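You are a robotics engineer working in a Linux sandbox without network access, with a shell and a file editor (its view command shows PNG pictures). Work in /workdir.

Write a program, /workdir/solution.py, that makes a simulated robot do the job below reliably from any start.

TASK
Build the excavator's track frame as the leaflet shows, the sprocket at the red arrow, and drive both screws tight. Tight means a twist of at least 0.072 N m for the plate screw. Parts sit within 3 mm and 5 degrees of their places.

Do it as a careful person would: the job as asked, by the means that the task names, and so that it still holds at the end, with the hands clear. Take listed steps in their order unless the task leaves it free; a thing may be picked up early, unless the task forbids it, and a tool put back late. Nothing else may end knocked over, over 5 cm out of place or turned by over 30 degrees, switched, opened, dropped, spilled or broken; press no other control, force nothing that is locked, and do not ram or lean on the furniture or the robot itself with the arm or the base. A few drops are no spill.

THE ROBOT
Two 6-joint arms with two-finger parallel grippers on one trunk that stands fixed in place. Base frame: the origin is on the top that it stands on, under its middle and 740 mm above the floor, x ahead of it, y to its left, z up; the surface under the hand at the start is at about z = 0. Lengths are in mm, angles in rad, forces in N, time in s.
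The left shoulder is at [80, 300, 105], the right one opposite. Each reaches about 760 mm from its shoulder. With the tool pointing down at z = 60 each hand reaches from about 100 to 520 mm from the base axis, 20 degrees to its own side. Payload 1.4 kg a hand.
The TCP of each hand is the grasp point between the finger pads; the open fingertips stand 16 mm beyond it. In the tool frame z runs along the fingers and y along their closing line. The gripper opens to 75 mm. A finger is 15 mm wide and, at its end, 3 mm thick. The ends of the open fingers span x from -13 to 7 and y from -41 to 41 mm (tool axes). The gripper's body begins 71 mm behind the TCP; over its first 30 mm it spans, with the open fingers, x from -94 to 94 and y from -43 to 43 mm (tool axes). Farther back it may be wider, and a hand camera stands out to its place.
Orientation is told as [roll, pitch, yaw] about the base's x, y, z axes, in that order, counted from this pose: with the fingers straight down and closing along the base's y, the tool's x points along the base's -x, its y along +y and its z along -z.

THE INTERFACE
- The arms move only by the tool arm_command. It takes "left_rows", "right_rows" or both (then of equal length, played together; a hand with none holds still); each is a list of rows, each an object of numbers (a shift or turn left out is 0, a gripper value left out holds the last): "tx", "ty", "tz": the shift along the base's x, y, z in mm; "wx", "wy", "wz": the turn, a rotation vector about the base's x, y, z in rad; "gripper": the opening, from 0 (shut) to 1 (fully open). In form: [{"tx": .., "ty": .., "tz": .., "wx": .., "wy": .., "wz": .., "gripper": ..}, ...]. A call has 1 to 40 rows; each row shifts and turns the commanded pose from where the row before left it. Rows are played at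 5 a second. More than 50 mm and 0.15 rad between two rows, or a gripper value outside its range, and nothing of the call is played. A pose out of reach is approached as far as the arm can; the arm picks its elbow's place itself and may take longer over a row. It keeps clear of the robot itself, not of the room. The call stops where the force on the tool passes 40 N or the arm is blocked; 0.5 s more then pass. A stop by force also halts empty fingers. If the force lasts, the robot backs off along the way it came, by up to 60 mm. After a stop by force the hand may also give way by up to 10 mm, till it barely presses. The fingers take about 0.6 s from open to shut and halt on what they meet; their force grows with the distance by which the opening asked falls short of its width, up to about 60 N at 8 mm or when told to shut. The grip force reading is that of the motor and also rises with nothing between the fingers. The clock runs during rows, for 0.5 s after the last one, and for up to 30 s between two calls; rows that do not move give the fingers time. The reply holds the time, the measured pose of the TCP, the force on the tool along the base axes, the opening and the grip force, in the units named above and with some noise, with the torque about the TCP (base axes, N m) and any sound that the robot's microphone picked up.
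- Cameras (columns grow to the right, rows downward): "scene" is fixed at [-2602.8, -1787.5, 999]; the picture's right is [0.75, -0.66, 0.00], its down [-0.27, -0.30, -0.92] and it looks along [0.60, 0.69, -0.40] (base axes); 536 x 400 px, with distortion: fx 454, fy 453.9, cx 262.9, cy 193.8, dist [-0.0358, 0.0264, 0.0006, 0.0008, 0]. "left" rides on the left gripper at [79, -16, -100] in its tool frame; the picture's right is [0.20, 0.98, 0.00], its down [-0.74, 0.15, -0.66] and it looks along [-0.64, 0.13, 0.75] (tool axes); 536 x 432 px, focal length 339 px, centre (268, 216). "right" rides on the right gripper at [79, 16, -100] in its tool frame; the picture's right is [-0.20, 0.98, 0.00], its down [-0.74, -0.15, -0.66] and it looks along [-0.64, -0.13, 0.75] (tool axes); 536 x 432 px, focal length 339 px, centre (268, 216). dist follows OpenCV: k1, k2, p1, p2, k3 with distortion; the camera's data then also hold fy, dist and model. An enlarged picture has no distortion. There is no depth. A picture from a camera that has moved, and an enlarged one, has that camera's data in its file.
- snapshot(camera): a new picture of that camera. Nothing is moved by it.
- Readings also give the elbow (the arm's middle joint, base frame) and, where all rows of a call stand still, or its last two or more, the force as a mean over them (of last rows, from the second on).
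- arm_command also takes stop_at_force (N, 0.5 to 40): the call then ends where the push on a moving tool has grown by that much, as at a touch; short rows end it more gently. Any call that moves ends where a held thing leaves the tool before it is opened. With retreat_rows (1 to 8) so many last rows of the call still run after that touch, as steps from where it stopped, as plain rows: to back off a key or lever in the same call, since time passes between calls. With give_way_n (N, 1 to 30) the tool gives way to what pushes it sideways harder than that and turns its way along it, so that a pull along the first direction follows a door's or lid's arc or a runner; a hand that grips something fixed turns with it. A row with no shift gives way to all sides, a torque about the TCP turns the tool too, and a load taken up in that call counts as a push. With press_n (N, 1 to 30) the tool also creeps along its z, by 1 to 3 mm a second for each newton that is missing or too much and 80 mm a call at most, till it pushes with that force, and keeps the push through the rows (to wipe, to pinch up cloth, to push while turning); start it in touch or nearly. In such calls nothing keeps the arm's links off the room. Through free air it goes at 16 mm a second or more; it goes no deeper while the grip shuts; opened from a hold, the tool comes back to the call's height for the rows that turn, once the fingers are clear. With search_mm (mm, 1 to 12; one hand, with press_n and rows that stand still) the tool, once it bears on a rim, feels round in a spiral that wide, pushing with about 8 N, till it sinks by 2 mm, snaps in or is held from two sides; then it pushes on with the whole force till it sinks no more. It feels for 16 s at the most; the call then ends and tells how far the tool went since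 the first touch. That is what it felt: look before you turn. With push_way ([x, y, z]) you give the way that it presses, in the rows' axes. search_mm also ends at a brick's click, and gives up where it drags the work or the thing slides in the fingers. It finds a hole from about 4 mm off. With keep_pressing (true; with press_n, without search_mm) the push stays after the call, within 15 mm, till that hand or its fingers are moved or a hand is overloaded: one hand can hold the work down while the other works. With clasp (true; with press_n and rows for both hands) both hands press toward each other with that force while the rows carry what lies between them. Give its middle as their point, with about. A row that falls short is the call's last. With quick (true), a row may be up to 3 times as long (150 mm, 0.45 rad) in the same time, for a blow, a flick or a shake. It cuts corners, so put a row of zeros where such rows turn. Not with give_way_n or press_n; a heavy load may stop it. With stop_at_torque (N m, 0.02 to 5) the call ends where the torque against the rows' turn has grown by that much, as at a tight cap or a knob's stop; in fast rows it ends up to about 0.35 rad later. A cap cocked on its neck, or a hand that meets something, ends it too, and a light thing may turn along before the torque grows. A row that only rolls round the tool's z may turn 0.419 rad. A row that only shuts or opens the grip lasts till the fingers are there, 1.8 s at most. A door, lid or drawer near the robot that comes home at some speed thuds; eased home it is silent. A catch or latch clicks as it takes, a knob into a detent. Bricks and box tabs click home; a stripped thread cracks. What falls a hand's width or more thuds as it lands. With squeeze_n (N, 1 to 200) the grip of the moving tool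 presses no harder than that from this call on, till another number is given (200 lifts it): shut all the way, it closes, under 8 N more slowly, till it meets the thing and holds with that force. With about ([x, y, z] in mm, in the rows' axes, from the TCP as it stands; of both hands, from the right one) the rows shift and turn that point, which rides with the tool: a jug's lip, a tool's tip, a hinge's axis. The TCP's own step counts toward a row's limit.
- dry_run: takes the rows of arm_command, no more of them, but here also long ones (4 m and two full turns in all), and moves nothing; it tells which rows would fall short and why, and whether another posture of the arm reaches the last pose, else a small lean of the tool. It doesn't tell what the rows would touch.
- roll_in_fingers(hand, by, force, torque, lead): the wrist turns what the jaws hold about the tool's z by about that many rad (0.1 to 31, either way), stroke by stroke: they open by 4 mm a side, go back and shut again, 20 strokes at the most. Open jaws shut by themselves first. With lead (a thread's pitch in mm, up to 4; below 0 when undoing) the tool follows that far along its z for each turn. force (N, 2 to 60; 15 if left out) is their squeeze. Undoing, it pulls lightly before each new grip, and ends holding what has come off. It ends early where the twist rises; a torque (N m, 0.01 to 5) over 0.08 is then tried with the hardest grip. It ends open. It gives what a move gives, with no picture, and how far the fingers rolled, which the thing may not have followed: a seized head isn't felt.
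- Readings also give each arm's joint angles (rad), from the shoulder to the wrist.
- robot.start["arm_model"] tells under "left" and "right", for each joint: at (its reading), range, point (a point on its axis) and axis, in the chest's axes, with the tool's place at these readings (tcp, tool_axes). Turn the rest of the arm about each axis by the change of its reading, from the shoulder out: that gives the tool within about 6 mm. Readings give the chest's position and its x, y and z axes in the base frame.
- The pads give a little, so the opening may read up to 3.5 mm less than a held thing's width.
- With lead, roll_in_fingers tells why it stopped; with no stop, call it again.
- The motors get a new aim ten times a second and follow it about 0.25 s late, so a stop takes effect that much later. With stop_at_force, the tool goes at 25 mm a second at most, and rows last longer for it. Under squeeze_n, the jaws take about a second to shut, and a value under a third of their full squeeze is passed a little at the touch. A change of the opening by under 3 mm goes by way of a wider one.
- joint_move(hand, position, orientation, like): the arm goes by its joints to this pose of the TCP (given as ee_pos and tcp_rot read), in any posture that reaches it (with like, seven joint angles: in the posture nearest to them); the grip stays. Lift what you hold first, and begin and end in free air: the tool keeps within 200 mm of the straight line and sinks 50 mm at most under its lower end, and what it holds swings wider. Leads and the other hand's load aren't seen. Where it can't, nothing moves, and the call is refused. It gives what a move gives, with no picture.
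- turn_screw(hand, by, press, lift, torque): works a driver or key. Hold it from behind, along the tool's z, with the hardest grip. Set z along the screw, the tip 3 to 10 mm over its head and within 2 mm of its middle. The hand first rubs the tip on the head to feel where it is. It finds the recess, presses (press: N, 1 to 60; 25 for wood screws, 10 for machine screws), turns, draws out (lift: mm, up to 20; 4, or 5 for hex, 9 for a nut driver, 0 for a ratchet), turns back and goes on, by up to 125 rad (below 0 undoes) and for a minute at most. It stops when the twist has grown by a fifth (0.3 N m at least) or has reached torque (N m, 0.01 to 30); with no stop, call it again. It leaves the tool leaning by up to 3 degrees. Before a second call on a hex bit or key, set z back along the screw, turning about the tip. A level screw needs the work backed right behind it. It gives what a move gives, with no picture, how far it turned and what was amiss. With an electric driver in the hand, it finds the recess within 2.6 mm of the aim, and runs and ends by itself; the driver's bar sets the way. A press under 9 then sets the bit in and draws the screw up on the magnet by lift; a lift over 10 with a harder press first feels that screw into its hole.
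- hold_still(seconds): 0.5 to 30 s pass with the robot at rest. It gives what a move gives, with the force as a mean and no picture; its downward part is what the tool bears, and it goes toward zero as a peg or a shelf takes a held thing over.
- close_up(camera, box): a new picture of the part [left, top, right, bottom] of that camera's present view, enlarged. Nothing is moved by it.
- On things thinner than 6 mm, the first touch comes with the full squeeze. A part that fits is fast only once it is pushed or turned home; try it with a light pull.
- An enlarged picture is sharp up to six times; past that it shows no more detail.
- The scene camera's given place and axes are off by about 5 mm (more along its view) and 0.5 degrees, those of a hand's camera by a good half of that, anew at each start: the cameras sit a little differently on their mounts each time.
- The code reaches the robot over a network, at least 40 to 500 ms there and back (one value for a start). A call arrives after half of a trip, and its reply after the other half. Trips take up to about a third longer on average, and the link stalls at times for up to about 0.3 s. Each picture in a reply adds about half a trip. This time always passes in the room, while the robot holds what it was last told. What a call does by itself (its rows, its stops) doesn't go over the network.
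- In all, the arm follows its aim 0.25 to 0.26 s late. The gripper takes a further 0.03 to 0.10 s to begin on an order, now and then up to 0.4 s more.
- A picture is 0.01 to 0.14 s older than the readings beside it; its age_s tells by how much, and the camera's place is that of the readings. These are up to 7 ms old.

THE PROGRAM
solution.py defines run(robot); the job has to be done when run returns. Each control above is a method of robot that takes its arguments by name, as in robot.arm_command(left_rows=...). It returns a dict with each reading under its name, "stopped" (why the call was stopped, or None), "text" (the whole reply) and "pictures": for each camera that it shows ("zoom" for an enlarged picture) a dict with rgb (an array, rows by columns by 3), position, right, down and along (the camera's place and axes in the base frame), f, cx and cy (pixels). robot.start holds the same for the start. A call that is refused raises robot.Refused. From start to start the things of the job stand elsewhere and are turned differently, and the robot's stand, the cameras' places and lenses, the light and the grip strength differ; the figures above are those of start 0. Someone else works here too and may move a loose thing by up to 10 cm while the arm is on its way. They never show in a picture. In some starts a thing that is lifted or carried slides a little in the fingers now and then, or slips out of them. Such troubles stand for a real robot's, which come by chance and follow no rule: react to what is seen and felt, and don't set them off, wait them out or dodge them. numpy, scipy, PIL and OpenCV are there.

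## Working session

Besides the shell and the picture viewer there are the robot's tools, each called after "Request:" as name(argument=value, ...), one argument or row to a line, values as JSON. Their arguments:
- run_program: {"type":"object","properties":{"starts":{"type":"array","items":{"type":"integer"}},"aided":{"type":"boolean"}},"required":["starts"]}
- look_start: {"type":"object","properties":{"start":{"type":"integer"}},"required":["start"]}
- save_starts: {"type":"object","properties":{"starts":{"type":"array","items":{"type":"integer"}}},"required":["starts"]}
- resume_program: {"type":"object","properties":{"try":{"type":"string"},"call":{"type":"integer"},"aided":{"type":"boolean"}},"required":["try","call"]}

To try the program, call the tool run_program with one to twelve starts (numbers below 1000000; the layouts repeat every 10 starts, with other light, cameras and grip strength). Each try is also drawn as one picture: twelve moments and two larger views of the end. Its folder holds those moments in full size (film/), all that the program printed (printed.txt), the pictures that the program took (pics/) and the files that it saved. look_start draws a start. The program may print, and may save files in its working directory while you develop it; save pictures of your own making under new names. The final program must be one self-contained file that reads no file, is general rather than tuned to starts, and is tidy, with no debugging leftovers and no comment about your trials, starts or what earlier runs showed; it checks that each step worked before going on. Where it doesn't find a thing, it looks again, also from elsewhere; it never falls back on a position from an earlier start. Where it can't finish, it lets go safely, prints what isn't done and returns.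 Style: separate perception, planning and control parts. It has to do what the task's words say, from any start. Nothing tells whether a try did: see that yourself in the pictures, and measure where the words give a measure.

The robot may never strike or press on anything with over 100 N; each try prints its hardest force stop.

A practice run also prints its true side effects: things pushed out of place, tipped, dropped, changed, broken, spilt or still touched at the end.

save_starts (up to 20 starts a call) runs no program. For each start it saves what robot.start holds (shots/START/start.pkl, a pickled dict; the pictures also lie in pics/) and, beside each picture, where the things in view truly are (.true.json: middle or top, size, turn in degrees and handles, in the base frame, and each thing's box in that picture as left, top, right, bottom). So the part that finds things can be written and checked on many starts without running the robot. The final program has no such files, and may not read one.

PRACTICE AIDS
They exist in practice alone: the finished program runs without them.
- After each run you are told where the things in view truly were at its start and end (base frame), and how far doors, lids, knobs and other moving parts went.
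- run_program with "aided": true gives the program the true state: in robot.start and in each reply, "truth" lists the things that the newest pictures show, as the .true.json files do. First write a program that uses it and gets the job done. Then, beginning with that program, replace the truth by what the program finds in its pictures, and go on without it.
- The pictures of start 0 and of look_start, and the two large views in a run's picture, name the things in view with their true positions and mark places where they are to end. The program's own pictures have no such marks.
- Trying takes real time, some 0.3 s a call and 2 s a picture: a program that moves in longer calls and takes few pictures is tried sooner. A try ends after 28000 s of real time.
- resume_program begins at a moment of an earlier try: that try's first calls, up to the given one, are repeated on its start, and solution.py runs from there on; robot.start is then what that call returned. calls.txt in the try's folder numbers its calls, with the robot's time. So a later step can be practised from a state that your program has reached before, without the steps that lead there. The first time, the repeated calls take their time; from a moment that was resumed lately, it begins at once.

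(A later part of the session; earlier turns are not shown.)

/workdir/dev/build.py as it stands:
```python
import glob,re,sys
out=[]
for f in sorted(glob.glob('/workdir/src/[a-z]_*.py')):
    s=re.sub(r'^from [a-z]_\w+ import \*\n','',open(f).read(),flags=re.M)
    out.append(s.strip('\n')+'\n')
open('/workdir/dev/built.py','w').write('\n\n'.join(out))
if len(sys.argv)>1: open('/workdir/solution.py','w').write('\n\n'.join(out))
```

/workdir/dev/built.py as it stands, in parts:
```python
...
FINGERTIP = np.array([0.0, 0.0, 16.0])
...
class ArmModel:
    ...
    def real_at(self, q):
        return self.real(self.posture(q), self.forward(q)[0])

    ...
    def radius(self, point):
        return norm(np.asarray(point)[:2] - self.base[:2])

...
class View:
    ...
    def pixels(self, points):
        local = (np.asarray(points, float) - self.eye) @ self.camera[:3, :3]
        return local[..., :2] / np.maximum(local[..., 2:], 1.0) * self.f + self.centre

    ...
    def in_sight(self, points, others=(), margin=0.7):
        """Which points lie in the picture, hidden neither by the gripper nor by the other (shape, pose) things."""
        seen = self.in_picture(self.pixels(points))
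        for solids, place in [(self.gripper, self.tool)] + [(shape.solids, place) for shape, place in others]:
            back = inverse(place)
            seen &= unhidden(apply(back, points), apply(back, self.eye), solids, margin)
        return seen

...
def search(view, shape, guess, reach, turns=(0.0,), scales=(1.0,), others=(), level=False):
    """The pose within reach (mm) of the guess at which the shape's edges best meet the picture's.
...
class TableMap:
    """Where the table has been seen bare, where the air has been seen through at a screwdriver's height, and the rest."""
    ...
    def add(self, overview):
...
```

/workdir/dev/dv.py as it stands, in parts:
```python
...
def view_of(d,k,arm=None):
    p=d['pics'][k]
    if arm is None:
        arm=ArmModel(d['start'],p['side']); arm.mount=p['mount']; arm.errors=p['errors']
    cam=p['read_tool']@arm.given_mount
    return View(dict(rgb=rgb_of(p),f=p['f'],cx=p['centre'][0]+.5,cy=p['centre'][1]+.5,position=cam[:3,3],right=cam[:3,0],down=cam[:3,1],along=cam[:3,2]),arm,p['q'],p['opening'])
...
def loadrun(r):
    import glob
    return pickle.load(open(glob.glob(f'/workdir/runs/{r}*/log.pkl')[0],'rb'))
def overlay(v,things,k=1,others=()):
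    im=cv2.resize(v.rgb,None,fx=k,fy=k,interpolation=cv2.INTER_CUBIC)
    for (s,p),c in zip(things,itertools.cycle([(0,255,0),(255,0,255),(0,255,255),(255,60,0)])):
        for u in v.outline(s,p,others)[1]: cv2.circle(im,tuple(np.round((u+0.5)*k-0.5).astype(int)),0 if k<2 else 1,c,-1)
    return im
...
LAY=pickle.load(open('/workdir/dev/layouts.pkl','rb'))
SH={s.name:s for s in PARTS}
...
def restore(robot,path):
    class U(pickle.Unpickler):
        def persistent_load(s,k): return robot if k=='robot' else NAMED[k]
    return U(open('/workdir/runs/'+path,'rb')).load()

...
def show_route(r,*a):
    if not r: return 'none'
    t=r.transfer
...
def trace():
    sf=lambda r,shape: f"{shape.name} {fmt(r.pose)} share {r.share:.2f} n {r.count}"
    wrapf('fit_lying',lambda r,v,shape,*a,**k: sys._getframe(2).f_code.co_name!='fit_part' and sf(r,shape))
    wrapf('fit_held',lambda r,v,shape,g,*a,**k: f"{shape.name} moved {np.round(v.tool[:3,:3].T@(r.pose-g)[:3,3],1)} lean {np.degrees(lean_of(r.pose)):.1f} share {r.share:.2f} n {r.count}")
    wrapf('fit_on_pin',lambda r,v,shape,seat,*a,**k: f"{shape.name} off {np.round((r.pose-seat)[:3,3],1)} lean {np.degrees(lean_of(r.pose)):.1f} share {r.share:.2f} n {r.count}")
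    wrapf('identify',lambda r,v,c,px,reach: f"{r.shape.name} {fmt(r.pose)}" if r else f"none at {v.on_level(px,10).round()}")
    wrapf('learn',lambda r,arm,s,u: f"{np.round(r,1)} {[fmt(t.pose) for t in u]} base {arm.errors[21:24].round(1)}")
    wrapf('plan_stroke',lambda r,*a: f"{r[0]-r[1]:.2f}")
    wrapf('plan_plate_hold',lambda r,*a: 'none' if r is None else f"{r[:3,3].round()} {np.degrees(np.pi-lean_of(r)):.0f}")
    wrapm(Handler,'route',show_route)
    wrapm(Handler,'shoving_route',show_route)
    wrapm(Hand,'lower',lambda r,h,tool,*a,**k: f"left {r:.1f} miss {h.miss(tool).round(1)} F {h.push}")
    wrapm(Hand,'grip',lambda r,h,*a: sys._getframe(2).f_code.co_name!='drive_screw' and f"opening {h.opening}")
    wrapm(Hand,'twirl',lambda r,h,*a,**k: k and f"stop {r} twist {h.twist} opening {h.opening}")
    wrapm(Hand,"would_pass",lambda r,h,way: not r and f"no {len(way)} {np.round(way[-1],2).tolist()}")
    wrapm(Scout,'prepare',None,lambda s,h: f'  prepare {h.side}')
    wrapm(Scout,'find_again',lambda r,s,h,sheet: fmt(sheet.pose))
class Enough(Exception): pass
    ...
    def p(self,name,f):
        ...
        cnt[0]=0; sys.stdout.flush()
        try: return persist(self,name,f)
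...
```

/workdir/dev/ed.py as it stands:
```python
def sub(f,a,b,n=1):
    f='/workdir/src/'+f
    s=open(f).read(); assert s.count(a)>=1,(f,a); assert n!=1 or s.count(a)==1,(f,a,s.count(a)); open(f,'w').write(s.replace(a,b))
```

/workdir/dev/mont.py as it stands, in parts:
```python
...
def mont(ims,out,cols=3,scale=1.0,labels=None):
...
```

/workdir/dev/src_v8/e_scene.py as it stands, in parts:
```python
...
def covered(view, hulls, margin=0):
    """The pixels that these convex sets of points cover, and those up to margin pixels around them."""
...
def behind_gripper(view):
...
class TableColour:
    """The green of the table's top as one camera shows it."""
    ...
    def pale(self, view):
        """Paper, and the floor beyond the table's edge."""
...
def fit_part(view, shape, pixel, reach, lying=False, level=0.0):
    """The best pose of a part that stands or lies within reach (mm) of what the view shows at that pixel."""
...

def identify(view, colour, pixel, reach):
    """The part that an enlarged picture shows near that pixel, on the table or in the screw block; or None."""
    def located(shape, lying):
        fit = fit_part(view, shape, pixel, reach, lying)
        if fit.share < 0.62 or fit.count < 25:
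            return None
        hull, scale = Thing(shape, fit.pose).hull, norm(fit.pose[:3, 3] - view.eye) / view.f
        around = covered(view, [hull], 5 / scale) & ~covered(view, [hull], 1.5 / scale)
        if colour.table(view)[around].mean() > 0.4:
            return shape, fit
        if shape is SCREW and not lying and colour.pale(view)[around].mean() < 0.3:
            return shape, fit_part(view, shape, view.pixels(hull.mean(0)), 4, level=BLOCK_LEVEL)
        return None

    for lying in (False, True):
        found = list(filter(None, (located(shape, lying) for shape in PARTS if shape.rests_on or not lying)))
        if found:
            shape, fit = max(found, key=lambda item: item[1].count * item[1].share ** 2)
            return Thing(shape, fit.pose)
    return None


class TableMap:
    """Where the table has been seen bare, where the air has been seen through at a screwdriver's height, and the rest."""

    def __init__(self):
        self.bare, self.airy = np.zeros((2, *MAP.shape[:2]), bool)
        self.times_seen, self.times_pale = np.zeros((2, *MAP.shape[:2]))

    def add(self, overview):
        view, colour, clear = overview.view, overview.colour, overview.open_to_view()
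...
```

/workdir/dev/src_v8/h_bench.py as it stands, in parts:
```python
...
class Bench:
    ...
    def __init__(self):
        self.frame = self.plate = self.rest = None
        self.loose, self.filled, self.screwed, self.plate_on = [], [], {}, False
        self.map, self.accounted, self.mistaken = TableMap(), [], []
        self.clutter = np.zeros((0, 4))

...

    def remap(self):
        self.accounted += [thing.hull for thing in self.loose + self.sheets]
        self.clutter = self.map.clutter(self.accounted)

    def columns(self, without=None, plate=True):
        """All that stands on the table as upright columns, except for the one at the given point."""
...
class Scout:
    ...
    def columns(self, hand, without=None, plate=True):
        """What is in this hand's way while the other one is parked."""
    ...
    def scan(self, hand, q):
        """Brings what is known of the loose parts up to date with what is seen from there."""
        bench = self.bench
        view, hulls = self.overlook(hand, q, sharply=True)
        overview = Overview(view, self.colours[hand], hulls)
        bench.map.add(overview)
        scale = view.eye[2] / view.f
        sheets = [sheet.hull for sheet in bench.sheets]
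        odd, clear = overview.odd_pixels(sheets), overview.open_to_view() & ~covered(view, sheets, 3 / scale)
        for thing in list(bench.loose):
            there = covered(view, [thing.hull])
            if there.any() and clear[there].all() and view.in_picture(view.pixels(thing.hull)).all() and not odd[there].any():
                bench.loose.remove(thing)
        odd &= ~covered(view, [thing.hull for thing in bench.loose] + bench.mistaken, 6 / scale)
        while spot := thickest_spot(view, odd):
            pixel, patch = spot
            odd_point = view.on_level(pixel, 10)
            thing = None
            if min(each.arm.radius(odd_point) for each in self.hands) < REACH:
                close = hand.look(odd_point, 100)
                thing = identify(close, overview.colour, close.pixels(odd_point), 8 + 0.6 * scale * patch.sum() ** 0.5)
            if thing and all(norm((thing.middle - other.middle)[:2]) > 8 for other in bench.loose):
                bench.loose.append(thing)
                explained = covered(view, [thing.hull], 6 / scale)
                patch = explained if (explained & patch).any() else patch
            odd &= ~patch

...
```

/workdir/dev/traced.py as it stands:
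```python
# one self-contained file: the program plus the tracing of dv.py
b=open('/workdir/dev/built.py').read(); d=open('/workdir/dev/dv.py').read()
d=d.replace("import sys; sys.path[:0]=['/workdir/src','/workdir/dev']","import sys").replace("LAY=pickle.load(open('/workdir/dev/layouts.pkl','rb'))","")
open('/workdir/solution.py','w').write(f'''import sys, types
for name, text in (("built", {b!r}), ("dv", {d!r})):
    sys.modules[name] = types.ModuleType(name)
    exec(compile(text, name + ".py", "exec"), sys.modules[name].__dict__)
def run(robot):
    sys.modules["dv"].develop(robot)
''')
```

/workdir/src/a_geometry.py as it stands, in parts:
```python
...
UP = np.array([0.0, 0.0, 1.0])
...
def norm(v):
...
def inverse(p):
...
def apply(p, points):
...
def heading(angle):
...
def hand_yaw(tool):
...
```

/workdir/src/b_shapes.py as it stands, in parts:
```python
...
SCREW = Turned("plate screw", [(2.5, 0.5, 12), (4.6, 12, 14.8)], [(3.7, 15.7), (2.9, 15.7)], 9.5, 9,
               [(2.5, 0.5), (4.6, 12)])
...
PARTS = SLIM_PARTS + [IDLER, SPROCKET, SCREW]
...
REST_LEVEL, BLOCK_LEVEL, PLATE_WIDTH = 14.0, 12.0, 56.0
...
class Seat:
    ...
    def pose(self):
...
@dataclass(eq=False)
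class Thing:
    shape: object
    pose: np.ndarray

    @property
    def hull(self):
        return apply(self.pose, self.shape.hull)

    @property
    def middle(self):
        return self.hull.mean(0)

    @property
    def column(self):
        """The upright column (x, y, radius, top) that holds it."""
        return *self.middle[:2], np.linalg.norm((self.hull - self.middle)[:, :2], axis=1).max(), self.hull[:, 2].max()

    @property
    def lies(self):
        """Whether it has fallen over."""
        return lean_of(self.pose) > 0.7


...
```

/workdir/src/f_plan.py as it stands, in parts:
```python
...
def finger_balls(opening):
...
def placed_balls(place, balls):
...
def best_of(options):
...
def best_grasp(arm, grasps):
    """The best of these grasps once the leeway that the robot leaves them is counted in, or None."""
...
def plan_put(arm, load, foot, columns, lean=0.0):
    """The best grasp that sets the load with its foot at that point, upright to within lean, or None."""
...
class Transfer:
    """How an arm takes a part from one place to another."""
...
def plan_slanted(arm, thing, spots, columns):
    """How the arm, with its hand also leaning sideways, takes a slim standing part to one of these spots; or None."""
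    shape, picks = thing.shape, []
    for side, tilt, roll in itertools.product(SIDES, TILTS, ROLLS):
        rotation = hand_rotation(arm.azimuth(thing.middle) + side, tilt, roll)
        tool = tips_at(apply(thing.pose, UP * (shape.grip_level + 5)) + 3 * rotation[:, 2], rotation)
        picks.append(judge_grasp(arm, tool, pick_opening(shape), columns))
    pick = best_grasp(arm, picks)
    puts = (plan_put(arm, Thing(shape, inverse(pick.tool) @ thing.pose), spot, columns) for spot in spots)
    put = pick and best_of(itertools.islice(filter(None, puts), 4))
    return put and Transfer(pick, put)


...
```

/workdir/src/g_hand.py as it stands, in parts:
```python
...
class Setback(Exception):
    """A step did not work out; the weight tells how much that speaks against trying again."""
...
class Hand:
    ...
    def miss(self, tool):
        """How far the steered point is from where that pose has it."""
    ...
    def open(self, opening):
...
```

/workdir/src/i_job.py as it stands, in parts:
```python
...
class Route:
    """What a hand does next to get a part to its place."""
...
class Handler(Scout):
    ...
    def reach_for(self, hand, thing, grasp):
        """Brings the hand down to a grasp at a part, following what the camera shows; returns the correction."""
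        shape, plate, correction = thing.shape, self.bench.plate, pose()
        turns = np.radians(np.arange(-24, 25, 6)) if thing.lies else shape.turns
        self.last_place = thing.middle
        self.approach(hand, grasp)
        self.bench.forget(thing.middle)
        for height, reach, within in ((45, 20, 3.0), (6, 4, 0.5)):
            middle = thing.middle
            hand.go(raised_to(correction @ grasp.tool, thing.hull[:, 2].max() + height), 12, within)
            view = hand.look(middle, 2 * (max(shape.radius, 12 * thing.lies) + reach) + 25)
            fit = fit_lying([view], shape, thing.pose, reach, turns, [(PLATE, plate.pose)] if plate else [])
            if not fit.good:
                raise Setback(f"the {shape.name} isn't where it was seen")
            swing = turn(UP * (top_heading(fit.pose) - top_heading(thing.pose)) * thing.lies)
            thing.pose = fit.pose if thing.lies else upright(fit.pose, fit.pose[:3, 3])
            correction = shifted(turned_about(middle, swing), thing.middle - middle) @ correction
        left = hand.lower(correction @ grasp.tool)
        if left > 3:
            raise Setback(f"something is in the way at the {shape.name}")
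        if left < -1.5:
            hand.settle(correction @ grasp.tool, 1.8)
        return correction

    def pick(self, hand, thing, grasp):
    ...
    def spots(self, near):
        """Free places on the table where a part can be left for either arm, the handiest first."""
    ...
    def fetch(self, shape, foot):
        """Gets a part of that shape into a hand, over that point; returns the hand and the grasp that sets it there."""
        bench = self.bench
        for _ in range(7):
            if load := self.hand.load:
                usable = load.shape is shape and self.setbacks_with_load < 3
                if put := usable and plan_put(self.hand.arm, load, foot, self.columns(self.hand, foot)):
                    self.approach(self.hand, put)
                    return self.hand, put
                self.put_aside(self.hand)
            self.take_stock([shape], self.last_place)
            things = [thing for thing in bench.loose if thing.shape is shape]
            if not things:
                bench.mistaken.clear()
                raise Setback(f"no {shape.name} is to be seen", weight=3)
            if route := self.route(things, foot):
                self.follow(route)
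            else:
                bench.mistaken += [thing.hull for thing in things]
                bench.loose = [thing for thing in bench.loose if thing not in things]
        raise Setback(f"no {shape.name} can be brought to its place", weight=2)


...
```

```bash
cd /workdir/dev; python - <<'E'
from ed import sub
s=open('/workdir/src/e_scene.py').read()
a=s.index('def identify('); b=s.index('class TableMap')
s=s[:a]+'''def identify(view, colour, pixel, reach, sheets):
    """The part that an enlarged picture shows near that pixel, on the table or in the screw block; or None."""
    table, bare = colour.table(view), ~behind_gripper(view) & ~covered(view, sheets)
    found = {}
    for shape, lying in [(shape, False) for shape in PARTS] + [(shape, True) for shape in PARTS if shape.rests_on]:
        fit = fit_part(view, shape, pixel, reach, lying)
        hull, scale = Thing(shape, fit.pose).hull, norm(fit.pose[:3, 3] - view.eye) / view.f
        sight = view.in_sight(hull).mean()
        if fit.share < 0.62 or fit.count < 25 or fit.least_share < 0.42 or lying and (fit.least_share < 0.5 or sight < 0.6):
            continue
        around = covered(view, [hull], 5 / scale) & ~covered(view, [hull], 1.5 / scale) & bare
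        if (table & around).sum() > (0.6 if lying and fit.least_share < 0.66 else 0.35) * around.sum():
            place = fit.pose
        elif shape is SCREW and not lying and (colour.pale(view) & around).sum() < 0.3 * around.sum():
            place = fit_part(view, shape, view.pixels(hull.mean(0)), 4, level=BLOCK_LEVEL).pose
        else:
            continue
        found[Thing(shape, place, sight * fit.share)] = fit.count * fit.share ** 2
    return max(found, key=found.get, default=None)


'''+s[b:]
open('/workdir/src/e_scene.py','w').write(s)
sub('b_shapes.py','''class Thing:
    shape: object
    pose: np.ndarray
''','''class Thing:
    """A shape in its pose; evidence is the share of its edges that were seen when it was found."""
    shape: object
    pose: np.ndarray
    evidence: float = 0.0
''')
sub('h_bench.py','''    def remap(self):''','''    def enter(self, thing):
        """Lists a loose part in place of those that it overlaps, unless one of them was seen better."""
        rivals = [other for other in self.loose
                  if norm((thing.middle - other.middle)[:2]) < 4 + max(thing.shape.radius, other.shape.radius)]
        if all(thing.evidence > other.evidence for other in rivals):
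            self.loose = [other for other in self.loose if other not in rivals] + [thing]

    def doubt(self):
        """Has everything on the table looked at afresh in the next search."""
        self.mistaken.clear()
        for thing in self.loose:
            thing.evidence = 0.0

    def remap(self):''')
sub('h_bench.py','''        odd &= ~covered(view, [thing.hull for thing in bench.loose] + bench.mistaken, 6 / scale)''','''        odd &= ~covered(view, [thing.hull for thing in bench.loose if thing.evidence > 0.6] + bench.mistaken, 6 / scale)''')
sub('h_bench.py','''8 + 0.6 * scale * patch.sum() ** 0.5)
            if thing and all(norm((thing.middle - other.middle)[:2]) > 8 for other in bench.loose):
                bench.loose.append(thing)
''','''8 + 0.6 * scale * patch.sum() ** 0.5, sheets)
            if thing:
                bench.enter(thing)
''')
sub('i_job.py','''                bench.mistaken.clear()
''','''                bench.doubt()
''')
sub('i_job.py','''            if not fit.good:
                raise Setback(f"the {shape.name} isn't where it was seen")''','''            if not fit.good:
                self.bench.mistaken.append(thing.hull)
                raise Setback(f"the {shape.name} isn't where it was seen")''')
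E
python build.py; sed -i 's/lambda r,v,c,px,reach: f"{r.shape.name} {fmt(r.pose)}"/lambda r,v,c,px,reach,sh: f"{r.shape.name} {fmt(r.pose)} ev {r.evidence:.2f}"/' dv.py; grep -n "'identify'" dv.py
cat > t_id2.py <<'E'
from dv import *
# replays every identification of the logs with the present identify
for run in sys.argv[1:]:
    d=loadrun(run); txt=open(f'/workdir/runs/{run}/printed.txt').read(); lay=LAY[int(run.split('start')[1])%10]
    J=restore(None,f'{run}/ck_1.pkl'); sheets=[s.hull for s in J.bench.sheets]
    cols={}
    for side in ('right','left'):
        ks=[k for k,p in enumerate(d['pics']) if p['side']==side and p['tag']=='overlook'][:6]
        if ks: cols[side]=TableColour([view_of(d,k) for k in ks])
    n=0;t0=time.time()
    for m in re.finditer(r'\[(\d+)\]    identify (?!none)([a-z ]+) \[(.*?)\] lean (\S+) yaw (\S+)',txt):
        k=int(m[1]); shape=SH[m[2]]; pos=np.array(m[3].split(),float); lying=float(m[4])>40
        v=view_of(d,k); colour=cols[d['pics'][k]['side']]
        mid=pos+shape.height/2*(heading(np.radians(float(m[5]))) if lying else UP)
        r=identify(v,colour,v.pixels(mid),18,sheets); n+=1
        same=r and r.shape is shape and r.lies==lying and norm((r.middle-mid)[:2])<6
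        if not same or lying: print(run[-2:],k,shape.name,'LY' if lying else 'st',mid.round(),'->',r and (r.shape.name,r.lies,r.middle.round(),round(r.evidence,2)))
    print(run,n,'identifications',round((time.time()-t0)/n,1),'s each')
E
(python t_id2.py 047_start31 047_start32 047_start33 047_start34 047_start35 > /tmp/id1.txt & python t_id2.py 047_start36 047_start37 047_start38 047_start39 047_start40 > /tmp/id2.txt; wait); cat /tmp/id1.txt /tmp/id2.txt
```

```text
112:    wrapf('identify',lambda r,v,c,px,reach,sh: f"{r.shape.name} {fmt(r.pose)} ev {r.evidence:.2f}" if r else f"none at {v.on_level(px,10).round()}")
047_start31 13 identifications 0.6 s each
047_start32 13 identifications 0.6 s each
047_start33 17 identifications 0.5 s each
34 50 plate screw LY [ 566. -263.    2.] -> None
34 115 carrier roller LY [519. 116.   8.] -> None
34 142 plate screw LY [ 404. -318.    3.] -> None
34 179 plate screw LY [558. 153.   2.] -> None
34 182 plate screw LY [582. 147.   2.] -> None
34 209 carrier roller LY [669. 263.   8.] -> None
34 219 plate screw LY [556. 154.   2.] -> None
34 220 plate screw LY [558. 153.   2.] -> None
34 221 plate screw LY [588. 145.   2.] -> None
34 307 plate screw LY [557. 153.   2.] -> None
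34 308 plate screw LY [556. 153.   2.] -> None
34 329 plate screw st [686. 202.  20.] -> None
34 333 plate screw LY [645. 499.   2.] -> None
34 334 plate screw LY [658. 499.   2.] -> None
34 335 plate screw LY [677. 498.   2.] -> None
047_start34 27 identifications 0.5 s each
35 260 plate screw LY [418. -72.   2.] -> None
35 351 axle bush LY [ 296. -371.   10.] -> None
35 381 carrier roller LY [ 265. -259.    8.] -> None
35 388 plate screw LY [420. -58.   2.] -> None
35 390 plate screw LY [419. -66.   2.] -> None
35 427 plate screw LY [ 181. -119.    2.] -> None
35 519 plate screw LY [418. -73.   2.] -> None
047_start35 22 identifications 0.5 s each
36 149 plate screw LY [572. 179.   2.] -> None
36 165 track roller LY [329. 358.  12.] -> ('axle bush', True, array([310., 369.,   8.]), np.float64(0.62))
047_start36 23 identifications 0.6 s each
37 37 plate screw LY [ 403. -415.    2.] -> None
37 38 plate screw LY [ 403. -398.    2.] -> None
37 125 carrier roller LY [ 358. -250.    8.] -> ('carrier roller', True, array([ 361., -227.,    8.]), np.float64(0.78))
37 126 plate screw LY [ 403. -428.    2.] -> None
37 128 track roller LY [ 387. -200.   12.] -> None
37 153 track roller LY [ 368. -185.   12.] -> ('track roller', True, array([ 385., -200.,   12.]), np.float64(0.54))
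37 157 track roller LY [ 383. -142.   12.] -> ('track roller', True, array([ 383., -143.,   11.]), np.float64(0.58))
047_start37 21 identifications 0.5 s each
047_start38 12 identifications 0.6 s each
39 139 plate screw LY [202.  11.   2.] -> None
047_start39 14 identifications 0.6 s each
40 38 carrier roller LY [ 550. -149.    8.] -> None
40 44 axle bush LY [ 539. -158.   10.] -> None
40 140 plate screw LY [ 403. -429.    2.] -> None
047_start40 15 identifications 0.6 s each
```

```bash
cd /workdir/dev; cat > t_id3.py <<'E'
from dv import *
from mont import mont
ims=[]
for run,k,mid in (('047_start36',165,(308,369,12)),('047_start37',128,(386,-201,12)),('047_start37',153,(385,-200,12)),('047_start37',125,(361,-227,8))):
    d=loadrun(run); v=view_of(d,k); side=d['pics'][k]['side']
    colour=TableColour([view_of(d,j) for j in [j for j,p in enumerate(d['pics']) if p['side']==side and p['tag']=='overlook'][:6]])
    for off in ((0,0),(5,0),(0,6),(-6,-4)):
        r=identify(v,colour,v.pixels(np.add(mid,(*off,0))),22,[])
        print(run,k,off,r and (r.shape.name,r.lies,r.middle.round(),round(r.evidence,2)))
    fs=[]
    for shape in PARTS:
        if shape.rests_on:
            f=fit_part(v,shape,v.pixels(mid),22,True); print('   ',shape.name,round(f.share,2),round(f.least_share,2),f.count); fs.append((shape,f.pose))
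    ims.append(overlay(v,fs[:2]))
mont(ims,'/tmp/a.png',2,1.0)
E
python t_id3.py
```

```text
047_start36 165 (0, 0) ('track roller', True, array([308., 369.,  12.]), np.float64(0.71))
047_start36 165 (5, 0) ('track roller', True, array([308., 369.,  12.]), np.float64(0.71))
047_start36 165 (0, 6) ('track roller', True, array([308., 369.,  12.]), np.float64(0.71))
047_start36 165 (-6, -4) ('track roller', True, array([308., 369.,  12.]), np.float64(0.71))
    axle bush 0.63 0.54 81
    track roller 0.71 0.66 105
    carrier roller 0.5 0.46 87
    plate screw 0.55 0.24 79
047_start37 128 (0, 0) ('track roller', True, array([ 386., -201.,   12.]), np.float64(0.78))
047_start37 128 (5, 0) ('track roller', True, array([ 386., -201.,   12.]), np.float64(0.76))
047_start37 128 (0, 6) None
047_start37 128 (-6, -4) None
    axle bush 0.54 0.51 83
    track roller 0.78 0.73 121
    carrier roller 0.14 0.05 24
    plate screw 0.43 0.36 70
047_start37 153 (0, 0) ('track roller', True, array([ 385., -200.,   12.]), np.float64(0.55))
047_start37 153 (5, 0) ('track roller', True, array([ 385., -200.,   12.]), np.float64(0.55))
047_start37 153 (0, 6) ('track roller', True, array([ 385., -200.,   12.]), np.float64(0.54))
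047_start37 153 (-6, -4) ('track roller', True, array([ 385., -200.,   12.]), np.float64(0.54))
    axle bush 0.29 0.15 46
    track roller 0.83 0.65 60
    carrier roller 0.45 0.24 37
    plate screw 0.42 0.31 64
047_start37 125 (0, 0) ('carrier roller', True, array([ 361., -227.,    8.]), np.float64(0.83))
047_start37 125 (5, 0) ('carrier roller', True, array([ 361., -227.,    8.]), np.float64(0.83))
047_start37 125 (0, 6) ('carrier roller', True, array([ 361., -227.,    8.]), np.float64(0.83))
047_start37 125 (-6, -4) ('carrier roller', True, array([ 361., -227.,    8.]), np.float64(0.83))
    axle bush 0.5 0.47 74
    track roller 0.37 0.1 51
    carrier roller 0.83 0.78 115
    plate screw 0.66 0.56 97
```

View /tmp/a.png

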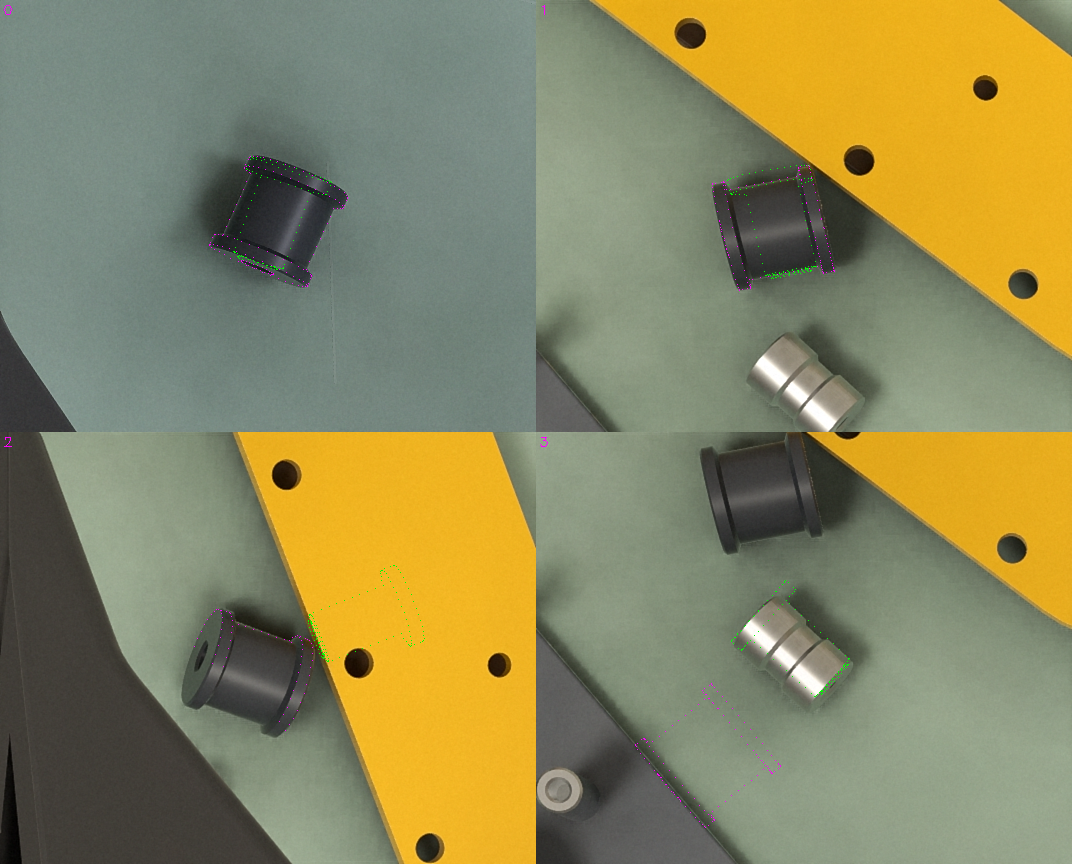

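```bash
cd /workdir/dev; python - <<'E'
from ed import sub
sub('h_bench.py','thing.evidence > 0.6]','thing.evidence > 0.7]')
sub('i_job.py','''                self.bench.mistaken.append(thing.hull)
''','''                self.bench.miss(thing)
''')
sub('h_bench.py','''    def doubt(self):''','''    def miss(self, thing):
        """Notes that a part wasn't found from close by; the second time, what was taken for it is ruled out."""
        if any(norm(thing.middle - point) < 8 for point in self.missed):
            self.mistaken.append(thing.hull)
        self.missed.append(thing.middle)

    def doubt(self):''')
sub('h_bench.py','self.map, self.accounted, self.mistaken = TableMap(), [], []','self.map, self.accounted, self.missed, self.mistaken = TableMap(), [], [], []')
sub('f_plan.py','''    pick = best_grasp(arm, picks)
    puts = (plan_put(arm, Thing(shape, inverse(pick.tool) @ thing.pose), spot, columns) for spot in spots)
    put = pick and best_of(itertools.islice(filter(None, puts), 4))
    return put and Transfer(pick, put)
''','''    pick = best_grasp(arm, picks)
    puts = (plan_put(arm, Thing(shape, inverse(pick.tool) @ thing.pose), spot, columns) for spot in spots)
    put = pick and best_of(itertools.islice(filter(None, puts), 4))
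    return put and Transfer(pick, put)
''')
E
python build.py; grep -h "Setback" ../runs/04[4-7]*/printed.txt | sed 's/.*Setback in [^:]*: //' | sort | uniq -c | sort -rn
cat > t_l5e.py <<'E'
from dv import *
J=restore(None,'047_start35/ck_8.pkl'); H=J.hands[0]; arm=H.arm
t=[t for t in J.bench.loose if 'track' in t.shape.name][0]
C=J.columns(H,t.middle)
calls=[]
def lw(hi,lo):
    tool=arm.real_at(lo); calls.append((round(np.degrees(hand_yaw(tool))),(tool[2,:2]).round(2))); return 12. if -35<calls[-1][0]<-10 or arm.radius(tool[:3,3])>150 else 0.
arm.leeway=lw
t0=time.time(); w=plan_slanted(arm,t,J.spots(np.array([300,-200,0.])),C); print(time.time()-t0,calls)
print(show_route(Route(H,t,w,w.merit)))
print(apply(w.pick.tool,FINGERTIP), placed_balls(w.pick.tool,finger_balls(38))[:,2].min())
E
python t_l5e.py
```

```text
      7 there is no place to leave the plate screw
      7 no track roller is to be seen
      5 the right arm stopped: stopped in row 7 (right hand): the held thing left the tool; the commanded pose is now the measured one
      5 the right arm is held back
      2 the right arm stopped: stopped in row 11 (right hand): the held thing left the tool; the commanded pose is now the measured one
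      2 the left arm stopped: stopped in row 7 (left hand): the held thing left the tool; the commanded pose is now the measured one
      1 the track roller isn't where it was seen
      1 the screw doesn't go into its hole
      1 the screw doesn't get tight
      1 the right arm stopped: stopped in row 9 (right hand): the held thing left the tool; the commanded pose is now the measured one
      1 the right arm stopped: stopped in row 4 (right hand): the force on the tool passed its limit at 48 N (the readings are from after the stop) (hand on the robot's body); the commanded pose is now the measured one
      1 the right arm stopped: stopped in row 22 (right hand): the held thing left the tool; the commanded pose is now the measured one
      1 the right arm stopped: stopped in row 2 (right hand): the held thing left the tool; the commanded pose is now the measured one
      1 the plate screw isn't seen between the fingers
      1 the fingers missed the axle bush
      1 the drive sprocket doesn't go over its pin
      1 the carrier roller isn't where it was seen
      1 the axle bush isn't where it was seen
      1 something is in the way at the track roller
2.46968936920166 [(-70, array([0.3 , 0.42])), (-27, array([-0.3 ,  0.28])), (27, array([-0.31,  0.28]))]
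DIRECT 5 right [ 110. -393.   12.] lies False pick q [-1.35 -0.46  2.58  1.1   1.13 -0.82] yaw -27 gap 3 merit 1+15 tilt 0.42 put q [ 1.13 -0.06  2.33  0.62  1.24  0.03] gap 28 at [110. -42.  25.]
[ 111.17 -393.01   12.43] 7.523905462963185
```

```bash
cd /workdir/dev; grep -l "held back" ../runs/04[4-7]*/printed.txt; python build.py; python traced.py; python -c "
import ast;ast.parse(open('/workdir/solution.py').read())"; python -m pyflakes built.py 2>/dev/null | head; cp -r ../src src_v9
```

```text
../runs/045_start15/printed.txt
../runs/046_start29/printed.txt
```

```bash
cd /workdir/runs; grep -B6 "held back" 046_start29/printed.txt | cut -c1-260 | head -40; grep -B4 "held back" 045_start15/printed.txt | cut -c1-260 | head -30
```

```text
== 16 trying screw 1 once more call 1619 sim 1815.4 real 3648
    plan_stroke 3.30
[253]    fit_lying side plate [ 276.6 -115.9   29.3] lean 0.3 yaw 123.7 share 0.85 n 116
[254][255]    fit_lying side plate [ 276.7 -115.8   29. ] lean 0.2 yaw 123.7 share 0.79 n 129
    fit_on_pin plate screw off [-0.1  0.3 -0.1] lean 1.7 share 0.76 n 66
    twirl stop False twist 0.06 opening 7.8
Setback in trying screw 1 once more: the right arm is held back
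  ! right 1243.0 None ["right hand out of reach, approached as far as the arm can: row 1 (row 1: the arm would meet the robot's body; short by 5.0 mm and 0.017 rad)"]
  ! right 1244.0 None ["right hand out of reach, approached as far as the arm can: row 1 (row 1: the arm would meet the robot's body; short by 4.0 mm and 0.017 rad)"]
  ! right 1244.8 None ["right hand out of reach, approached as far as the arm can: row 1 (row 1: the arm would meet the robot's body; short by 4.0 mm and 0.017 rad)"]
  ! right 1245.5 None ["right hand out of reach, approached as far as the arm can: row 1 (row 1: the arm would meet the robot's body; short by 4.0 mm and 0.017 rad)"]
Setback in fitting part 8 (track roller): the right arm is held back
--
[109]    fit_lying track roller [ 110.9 -392.3   -0.9] lean 0.3 yaw -0.1 share 0.92 n 102
  ! right 1318.2 None ["right hand out of reach, approached as far as the arm can: row 1 (row 1: the arm would meet the robot's body; short by 4.0 mm and 0.017 rad)"]
  ! right 1319.0 None ["right hand out of reach, approached as far as the arm can: row 1 (row 1: the arm would meet the robot's body; short by 3.0 mm and 0.017 rad)"]
  ! right 1319.8 None ["right hand out of reach, approached as far as the arm can: row 1 (row 1: the arm would meet the robot's body; short by 4.0 mm and 0.017 rad)"]
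Setback in fitting part 8 (track roller): the right arm is held back
--
[112][113]    identify track roller [ 111.1 -393.    -0.8] lean 0.1 yaw 0.0
    shoving_route none
    route RELAY -40 right [ 111. -393.   11.] lies False pick q [-1.29  0.12  2.32  1.2   1.42  0.31] yaw -91 gap 1 merit -75+13 tilt 0.45 put q [0.94 0.46 1.83 1.1  1.13 1.16] gap 20 at [139.  10.  24.]
[114]    fit_lying track roller [ 110.9 -392.3   -0.7] lean 0.2 yaw -0.1 share 0.93 n 103
Setback in fitting part 8 (track roller): the right arm is held back
--
[120]    fit_lying track roller [ 110.3 -392.4   -1. ] lean 0.2 yaw -0.0 share 0.96 n 107
  ! right 1469.0 None ["right hand out of reach, approached as far as the arm can: row 1 (row 1: the arm would meet the robot's body; short by 3.0 mm and 0.017 rad)"]
  ! right 1469.8 None ["right hand out of reach, approached as far as the arm can: row 1 (row 1: the arm would meet the robot's body; short by 4.0 mm and 0.017 rad)"]
  ! right 1470.6 None ["right hand out of reach, approached as far as the arm can: row 1 (row 1: the arm would meet the robot's body; short by 4.0 mm and 0.017 rad)"]
Setback in fitting part 8 (track roller): the right arm is held back
```

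Request:
run_program(
  starts=[41,42,43,44,45,46,47,48,49,50],
  aided=false,
)

```text
start 41: the program ran to its end; ended at 1376 s after 1307 calls; force stops 0; side effects: none; picture: runs/049_start41/film.png
truly, at the start (base frame, mm): track frame middle [286.0, -166.0, 18.0], turned -48.0 degrees; idler wheel middle [367.0, -391.0, 10.0], turned 122.0 degrees; track roller middle [502.0, -364.0, 12.0], turned -162.0 degrees; side plate middle [393.0, -31.0, 16.0], turned -55.0 degrees; plate screw middle [545.0, -101.0, 8.0], turned -57.0 degrees; box of shims middle [326.0, 393.0, 25.0], turned -43.0 degrees; screw block middle [513.0, -187.0, 10.0], turned -45.0 degrees; box of track bolts middle [225.0, 483.0, 29.0], turned -44.0 degrees; way bar (green end pushed in: it drives in; red: o middle [637.0, -254.0, 108.0], slid to 5.0 (shut -5.0, open 5.0); electric cross screwdriver middle [640.0, -250.0, 159.0], turned -28.0 degrees; electric cross screwdriver shaft middle [640.0, -249.0, 55.0], turned to -0.0 degrees (shut 0.0, open 360.0); tool block middle [677.0, -268.0, 35.0], turned -28.0 degrees; cross screwdriver middle [714.0, -287.0, 101.0], turned -28.0 degrees; track frame leaflet middle [571.0, 96.0, 133.0], turned -44.0 degrees
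truly, at the end (base frame, mm): idler wheel middle [369.0, -255.0, 18.0], turned 100.0 degrees; side plate middle [290.0, -163.0, 31.0], turned -48.0 degrees; plate screw middle [277.0, -134.0, 29.0], turned 52.0 degrees; box of track bolts middle [225.0, 483.0, 29.0], turned -44.0 degrees; box of shims middle [326.0, 393.0, 25.0], turned -43.0 degrees
truly, parts that move: way bar (green end pushed in: it drives in; red: o slides from -5 (shut) to 5 (open) mm: 5 at the start, 5 to 5 on the way, 5 at the end; electric cross screwdriver shaft turns from 0 (shut) to 360 (open) degrees: -0 at the start, -0 to -0 on the way, -0 at the end
 yaw -48.5 share 0.88 n 130
    fit_on_pin plate screw off [-0.1  0.3  0.1] lean 1.5 share 0.76 n 67
    twirl stop False twist 0.07 opening 7.8
[222][223]    fit_lying side plate [ 289.1 -164.4   29.4] lean 0.2 yaw -48.3 share 0.91 n 138
    fit_on_pin plate screw off [-0.1  0.3 -0.3] lean 1.4 share 0.69 n 59
  ! right 1321.7 stopped in row 20 (right hand): the torque grew by the amount asked; the commanded pose is now the measured one ['stopped in row 20 (right hand): the torque grew by the amount asked; the commanded pose is now the measured one']
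    twirl stop True twist -0.06 opening 7.8
[224][225]    fit_lying side plate [ 289.5 -164.7   29.5] lean 0.4 yaw -48.4 share 0.91 n 135
    fit_on_pin plate screw off [-0.2  0.3 -0.7] lean 1.7 share 0.80 n 69
  ! right 1333.1 stopped in row 3 (right hand): the torque grew by the amount asked; the commanded pose is now the measured one ['stopped in row 3 (right hand): the torque grew by the amount asked; the commanded pose is now the measured one']
    twirl stop True twist -0.05 opening 7.8
[226][227]    fit_lying side plate [ 289.5 -164.5   29.2] lean 0.3 yaw -48.3 share 0.89 n 133
    fit_on_pin plate screw off [-0.2  0.2 -0.5] lean 1.4 share 0.73 n 63
== 16 trying screw 1 once more call 1268 sim 1339.1 real 2057
    plan_stroke 3.30
[228]    fit_lying side plate [ 289.4 -164.    29.5] lean 0.3 yaw -48.4 share 0.93 n 103
[229][230]    fit_lying side plate [ 289.8 -164.4   29.8] lean 0.2 yaw -48.5 share 0.88 n 109
    fit_on_pin plate screw off [-0.2  0.3 -0.5] lean 1.4 share 0.74 n 64
  ! right 1353.6 stopped in row 3 (right hand): the torque grew by the amount asked; the commanded pose is now the measured one ['stopped in row 3 (right hand): the torque grew by the amount asked; the commanded pose is now the measured one']
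    twirl stop True twist -0.06 opening 7.8
[231][232]    fit_lying side plate [ 289.5 -163.8   29.9] lean 0.2 yaw -48.4 share 0.90 n 114
    fit_on_pin plate screw off [-0.1  0.2 -0.5] lean 1.3 share 0.80 n 69
  ! right 1362.3 stopped in row 4 (right hand): the torque grew by the amount asked; the commanded pose is now the measured one ['stopped in row 4 (right hand): the torque grew by the amount asked; the commanded pose is now the measured one']
    twirl stop True twist -0.05 opening 7.8
[233][234]    fit_lying side plate [ 289.7 -164.6   29.8] lean 0.2 yaw -48.5 share 0.86 n 108
    fit_on_pin plate screw off [-0.2  0.3 -0.5] lean 1.4 share 0.80 n 69
UNDONE [] sim 1376.2 real 2117

start 42: the program ran to its end; ended at 1407 s after 1332 calls; force stops 0; side effects: none; picture: runs/049_start42/film.png
truly, at the start (base frame, mm): track frame middle [301.0, -142.0, 18.0], turned 141.0 degrees; axle bush middle [282.0, 185.0, 12.0], turned 131.0 degrees; idler wheel middle [571.0, -475.0, 10.0], turned 10.0 degrees; track roller middle [320.0, -441.0, 12.0], turned 144.0 degrees; track roller middle [374.0, -396.0, 12.0], turned -57.0 degrees; side plate middle [355.0, -63.0, 16.0], turned -45.0 degrees; plate screw middle [449.0, -193.0, 8.0], turned 60.0 degrees; box of shims middle [326.0, 393.0, 25.0], turned -43.0 degrees; screw block middle [513.0, -187.0, 10.0], turned -45.0 degrees; box of track bolts middle [225.0, 483.0, 29.0], turned -44.0 degrees; way bar (green end pushed in: it drives in; red: o middle [628.0, -284.0, 108.0], slid to 5.0 (shut -5.0, open 5.0); electric cross screwdriver middle [629.0, -280.0, 159.0], turned -19.0 degrees; electric cross screwdriver shaft middle [629.0, -279.0, 55.0], turned to -0.0 degrees (shut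 0.0, open 360.0); tool block middle [669.0, -292.0, 35.0], turned -19.0 degrees; cross screwdriver middle [708.0, -306.0, 101.0], turned -19.0 degrees; track frame leaflet middle [610.0, 49.0, 133.0], turned -45.0 degrees
truly, at the end (base frame, mm): track frame middle [303.0, -139.0, 18.0], turned 141.0 degrees; axle bush middle [209.0, -61.0, 17.0], turned -174.0 degrees; drive sprocket middle [398.0, -215.0, 18.0], turned 48.0 degrees; side plate middle [302.0, -139.0, 31.0], turned 141.0 degrees; plate screw middle [319.0, -166.0, 29.0], turned 7.0 degrees; box of track bolts middle [225.0, 483.0, 29.0], turned -44.0 degrees; box of shims middle [326.0, 393.0, 25.0], turned -43.0 degrees
truly, parts that move: way bar (green end pushed in: it drives in; red: o slides from -5 (shut) to 5 (open) mm: 5 at the start, 5 to 5 on the way, 5 at the end; electric cross screwdriver shaft turns from 0 (shut) to 360 (open) degrees: -0 at the start, -0 to -0 on the way, -0 at the end
 yaw 140.9 share 0.84 n 113
    fit_on_pin plate screw off [-0.1  0.1 -0.7] lean 1.3 share 0.77 n 66
    twirl stop False twist 0.02 opening 7.6
[216][217]    fit_lying side plate [ 302.9 -139.7   29.9] lean 0.9 yaw 140.6 share 0.84 n 114
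    fit_on_pin plate screw off [-0.2  0.1 -1.3] lean 1.3 share 0.80 n 69
  ! right 1351.2 stopped in row 23 (right hand): the torque grew by the amount asked; the commanded pose is now the measured one ['stopped in row 23 (right hand): the torque grew by the amount asked; the commanded pose is now the measured one']
    twirl stop True twist -0.04 opening 7.2
[218][219]    fit_lying side plate [ 302.5 -139.    29.5] lean 0.8 yaw 140.7 share 0.83 n 113
    fit_on_pin plate screw off [-0.1  0.1 -1.2] lean 1.2 share 0.84 n 72
  ! right 1367.6 stopped in row 3 (right hand): the torque grew by the amount asked; the commanded pose is now the measured one ['stopped in row 3 (right hand): the torque grew by the amount asked; the commanded pose is now the measured one']
    twirl stop True twist -0.03 opening 8.0
[220][221]    fit_lying side plate [ 302.9 -139.4   29.8] lean 0.7 yaw 140.7 share 0.85 n 112
    fit_on_pin plate screw off [-0.2  0.1 -1.4] lean 1.1 share 0.85 n 71
== 16 trying screw 1 once more call 1295 sim 1372.8 real 2084
    plan_stroke 3.30
[222]    fit_lying side plate [ 303.2 -139.7   29.5] lean 0.5 yaw 140.6 share 0.88 n 143
[223][224]    fit_lying side plate [ 303.6 -140.3   29.4] lean 0.4 yaw 140.4 share 0.85 n 157
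    fit_on_pin plate screw off [-0.1  0.3 -1.2] lean 1.5 share 0.77 n 66
  ! right 1384.6 stopped in row 2 (right hand): the torque grew by the amount asked; the commanded pose is now the measured one ['stopped in row 2 (right hand): the torque grew by the amount asked; the commanded pose is now the measured one']
    twirl stop True twist -0.12 opening 7.6
[225][226]    fit_lying side plate [ 303.1 -139.6   29.9] lean 0.2 yaw 140.6 share 0.86 n 160
    fit_on_pin plate screw off [-0.   0.3 -1. ] lean 1.4 share 0.80 n 69
  ! right 1393.6 stopped in row 3 (right hand): the torque grew by the amount asked; the commanded pose is now the measured one ['stopped in row 3 (right hand): the torque grew by the amount asked; the commanded pose is now the measured one']
    twirl stop True twist -0.07 opening 7.2
[227][228]    fit_lying side plate [ 303.  -139.3   29.4] lean 0.2 yaw 140.6 share 0.87 n 161
    fit_on_pin plate screw off [-0.   0.4 -1. ] lean 1.3 share 0.79 n 68
UNDONE [] sim 1407.3 real 2133

start 43: the program ran to its end; ended at 1790 s after 1534 calls; force stops 0; side effects: none; picture: runs/049_start43/film.png
truly, at the start (base frame, mm): track frame middle [165.0, -121.0, 18.0], turned 178.0 degrees; axle bush middle [425.0, 212.0, 12.0], turned 149.0 degrees; idler wheel middle [245.0, -333.0, 10.0], turned -88.0 degrees; track roller middle [453.0, 110.0, 12.0], turned -39.0 degrees; track roller middle [383.0, -507.0, 12.0], turned -2.0 degrees; side plate middle [443.0, -76.0, 16.0], turned -84.0 degrees; plate screw middle [482.0, -324.0, 20.0], turned -88.0 degrees; screw block middle [482.0, -304.0, 10.0], turned -88.0 degrees; electric cross screwdriver middle [506.0, -421.0, 159.0], turned -73.0 degrees; tool block middle [520.0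, -461.0, 35.0], turned -73.0 degrees; cross screwdriver middle [532.0, -500.0, 101.0], turned -73.0 degrees; box of track bolts middle [700.0, 383.0, 29.0], turned -89.0 degrees; box of shims middle [708.0, 247.0, 25.0], turned -88.0 degrees; track frame leaflet middle [664.0, -97.0, 133.0], turned -86.0 degrees
truly, at the end (base frame, mm): track frame middle [165.0, -120.0, 18.0], turned 178.0 degrees; axle bush middle [43.0, -113.0, 17.0], turned 144.0 degrees; idler wheel middle [44.0, -113.0, 18.0], turned -88.0 degrees; track roller middle [143.0, -98.0, 17.0], turned -47.0 degrees; track roller middle [189.0, -100.0, 17.0], turned 117.0 degrees; side plate middle [165.0, -120.0, 31.0], turned 177.0 degrees; plate screw middle [194.0, -131.0, 29.0], turned 121.0 degrees; electric cross screwdriver middle [506.0, -421.0, 159.0], turned -73.0 degrees; way bar (green end pushed in: it drives in; red: o middle [502.0, -423.0, 108.0], slid to 5.0 (shut -5.0, open 5.0); cross screwdriver middle [532.0, -500.0, 101.0], turned -73.0 degrees; electric cross screwdriver shaft middle [507.0, -421.0, 55.0], turned to -0.0 degrees (shut 0.0, open 360.0); tool block middle [520.0, -461.0, 35.0], turned -73.0 degrees; screw block middle [482.0, -304.0, 10.0], turned -89.0 degrees
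truly, parts that move: way bar (green end pushed in: it drives in; red: o slides from -5 (shut) to 5 (open) mm: 5 at the start, 5 to 5 on the way, 5 at the end; electric cross screwdriver shaft turns from 0 (shut) to 360 (open) degrees: -0 at the start, -0 to -0 on the way, -0 at the end
.9 yaw 177.9 share 0.80 n 113
    fit_on_pin plate screw off [-0.1  0.2 -0.8] lean 1.4 share 0.79 n 68
    twirl stop False twist 0.17 opening 7.6
[239][240]    fit_lying side plate [ 163.6 -119.4   29.9] lean 0.8 yaw 177.8 share 0.77 n 109
    fit_on_pin plate screw off [-0.1  0.3 -1.3] lean 1.5 share 0.77 n 66
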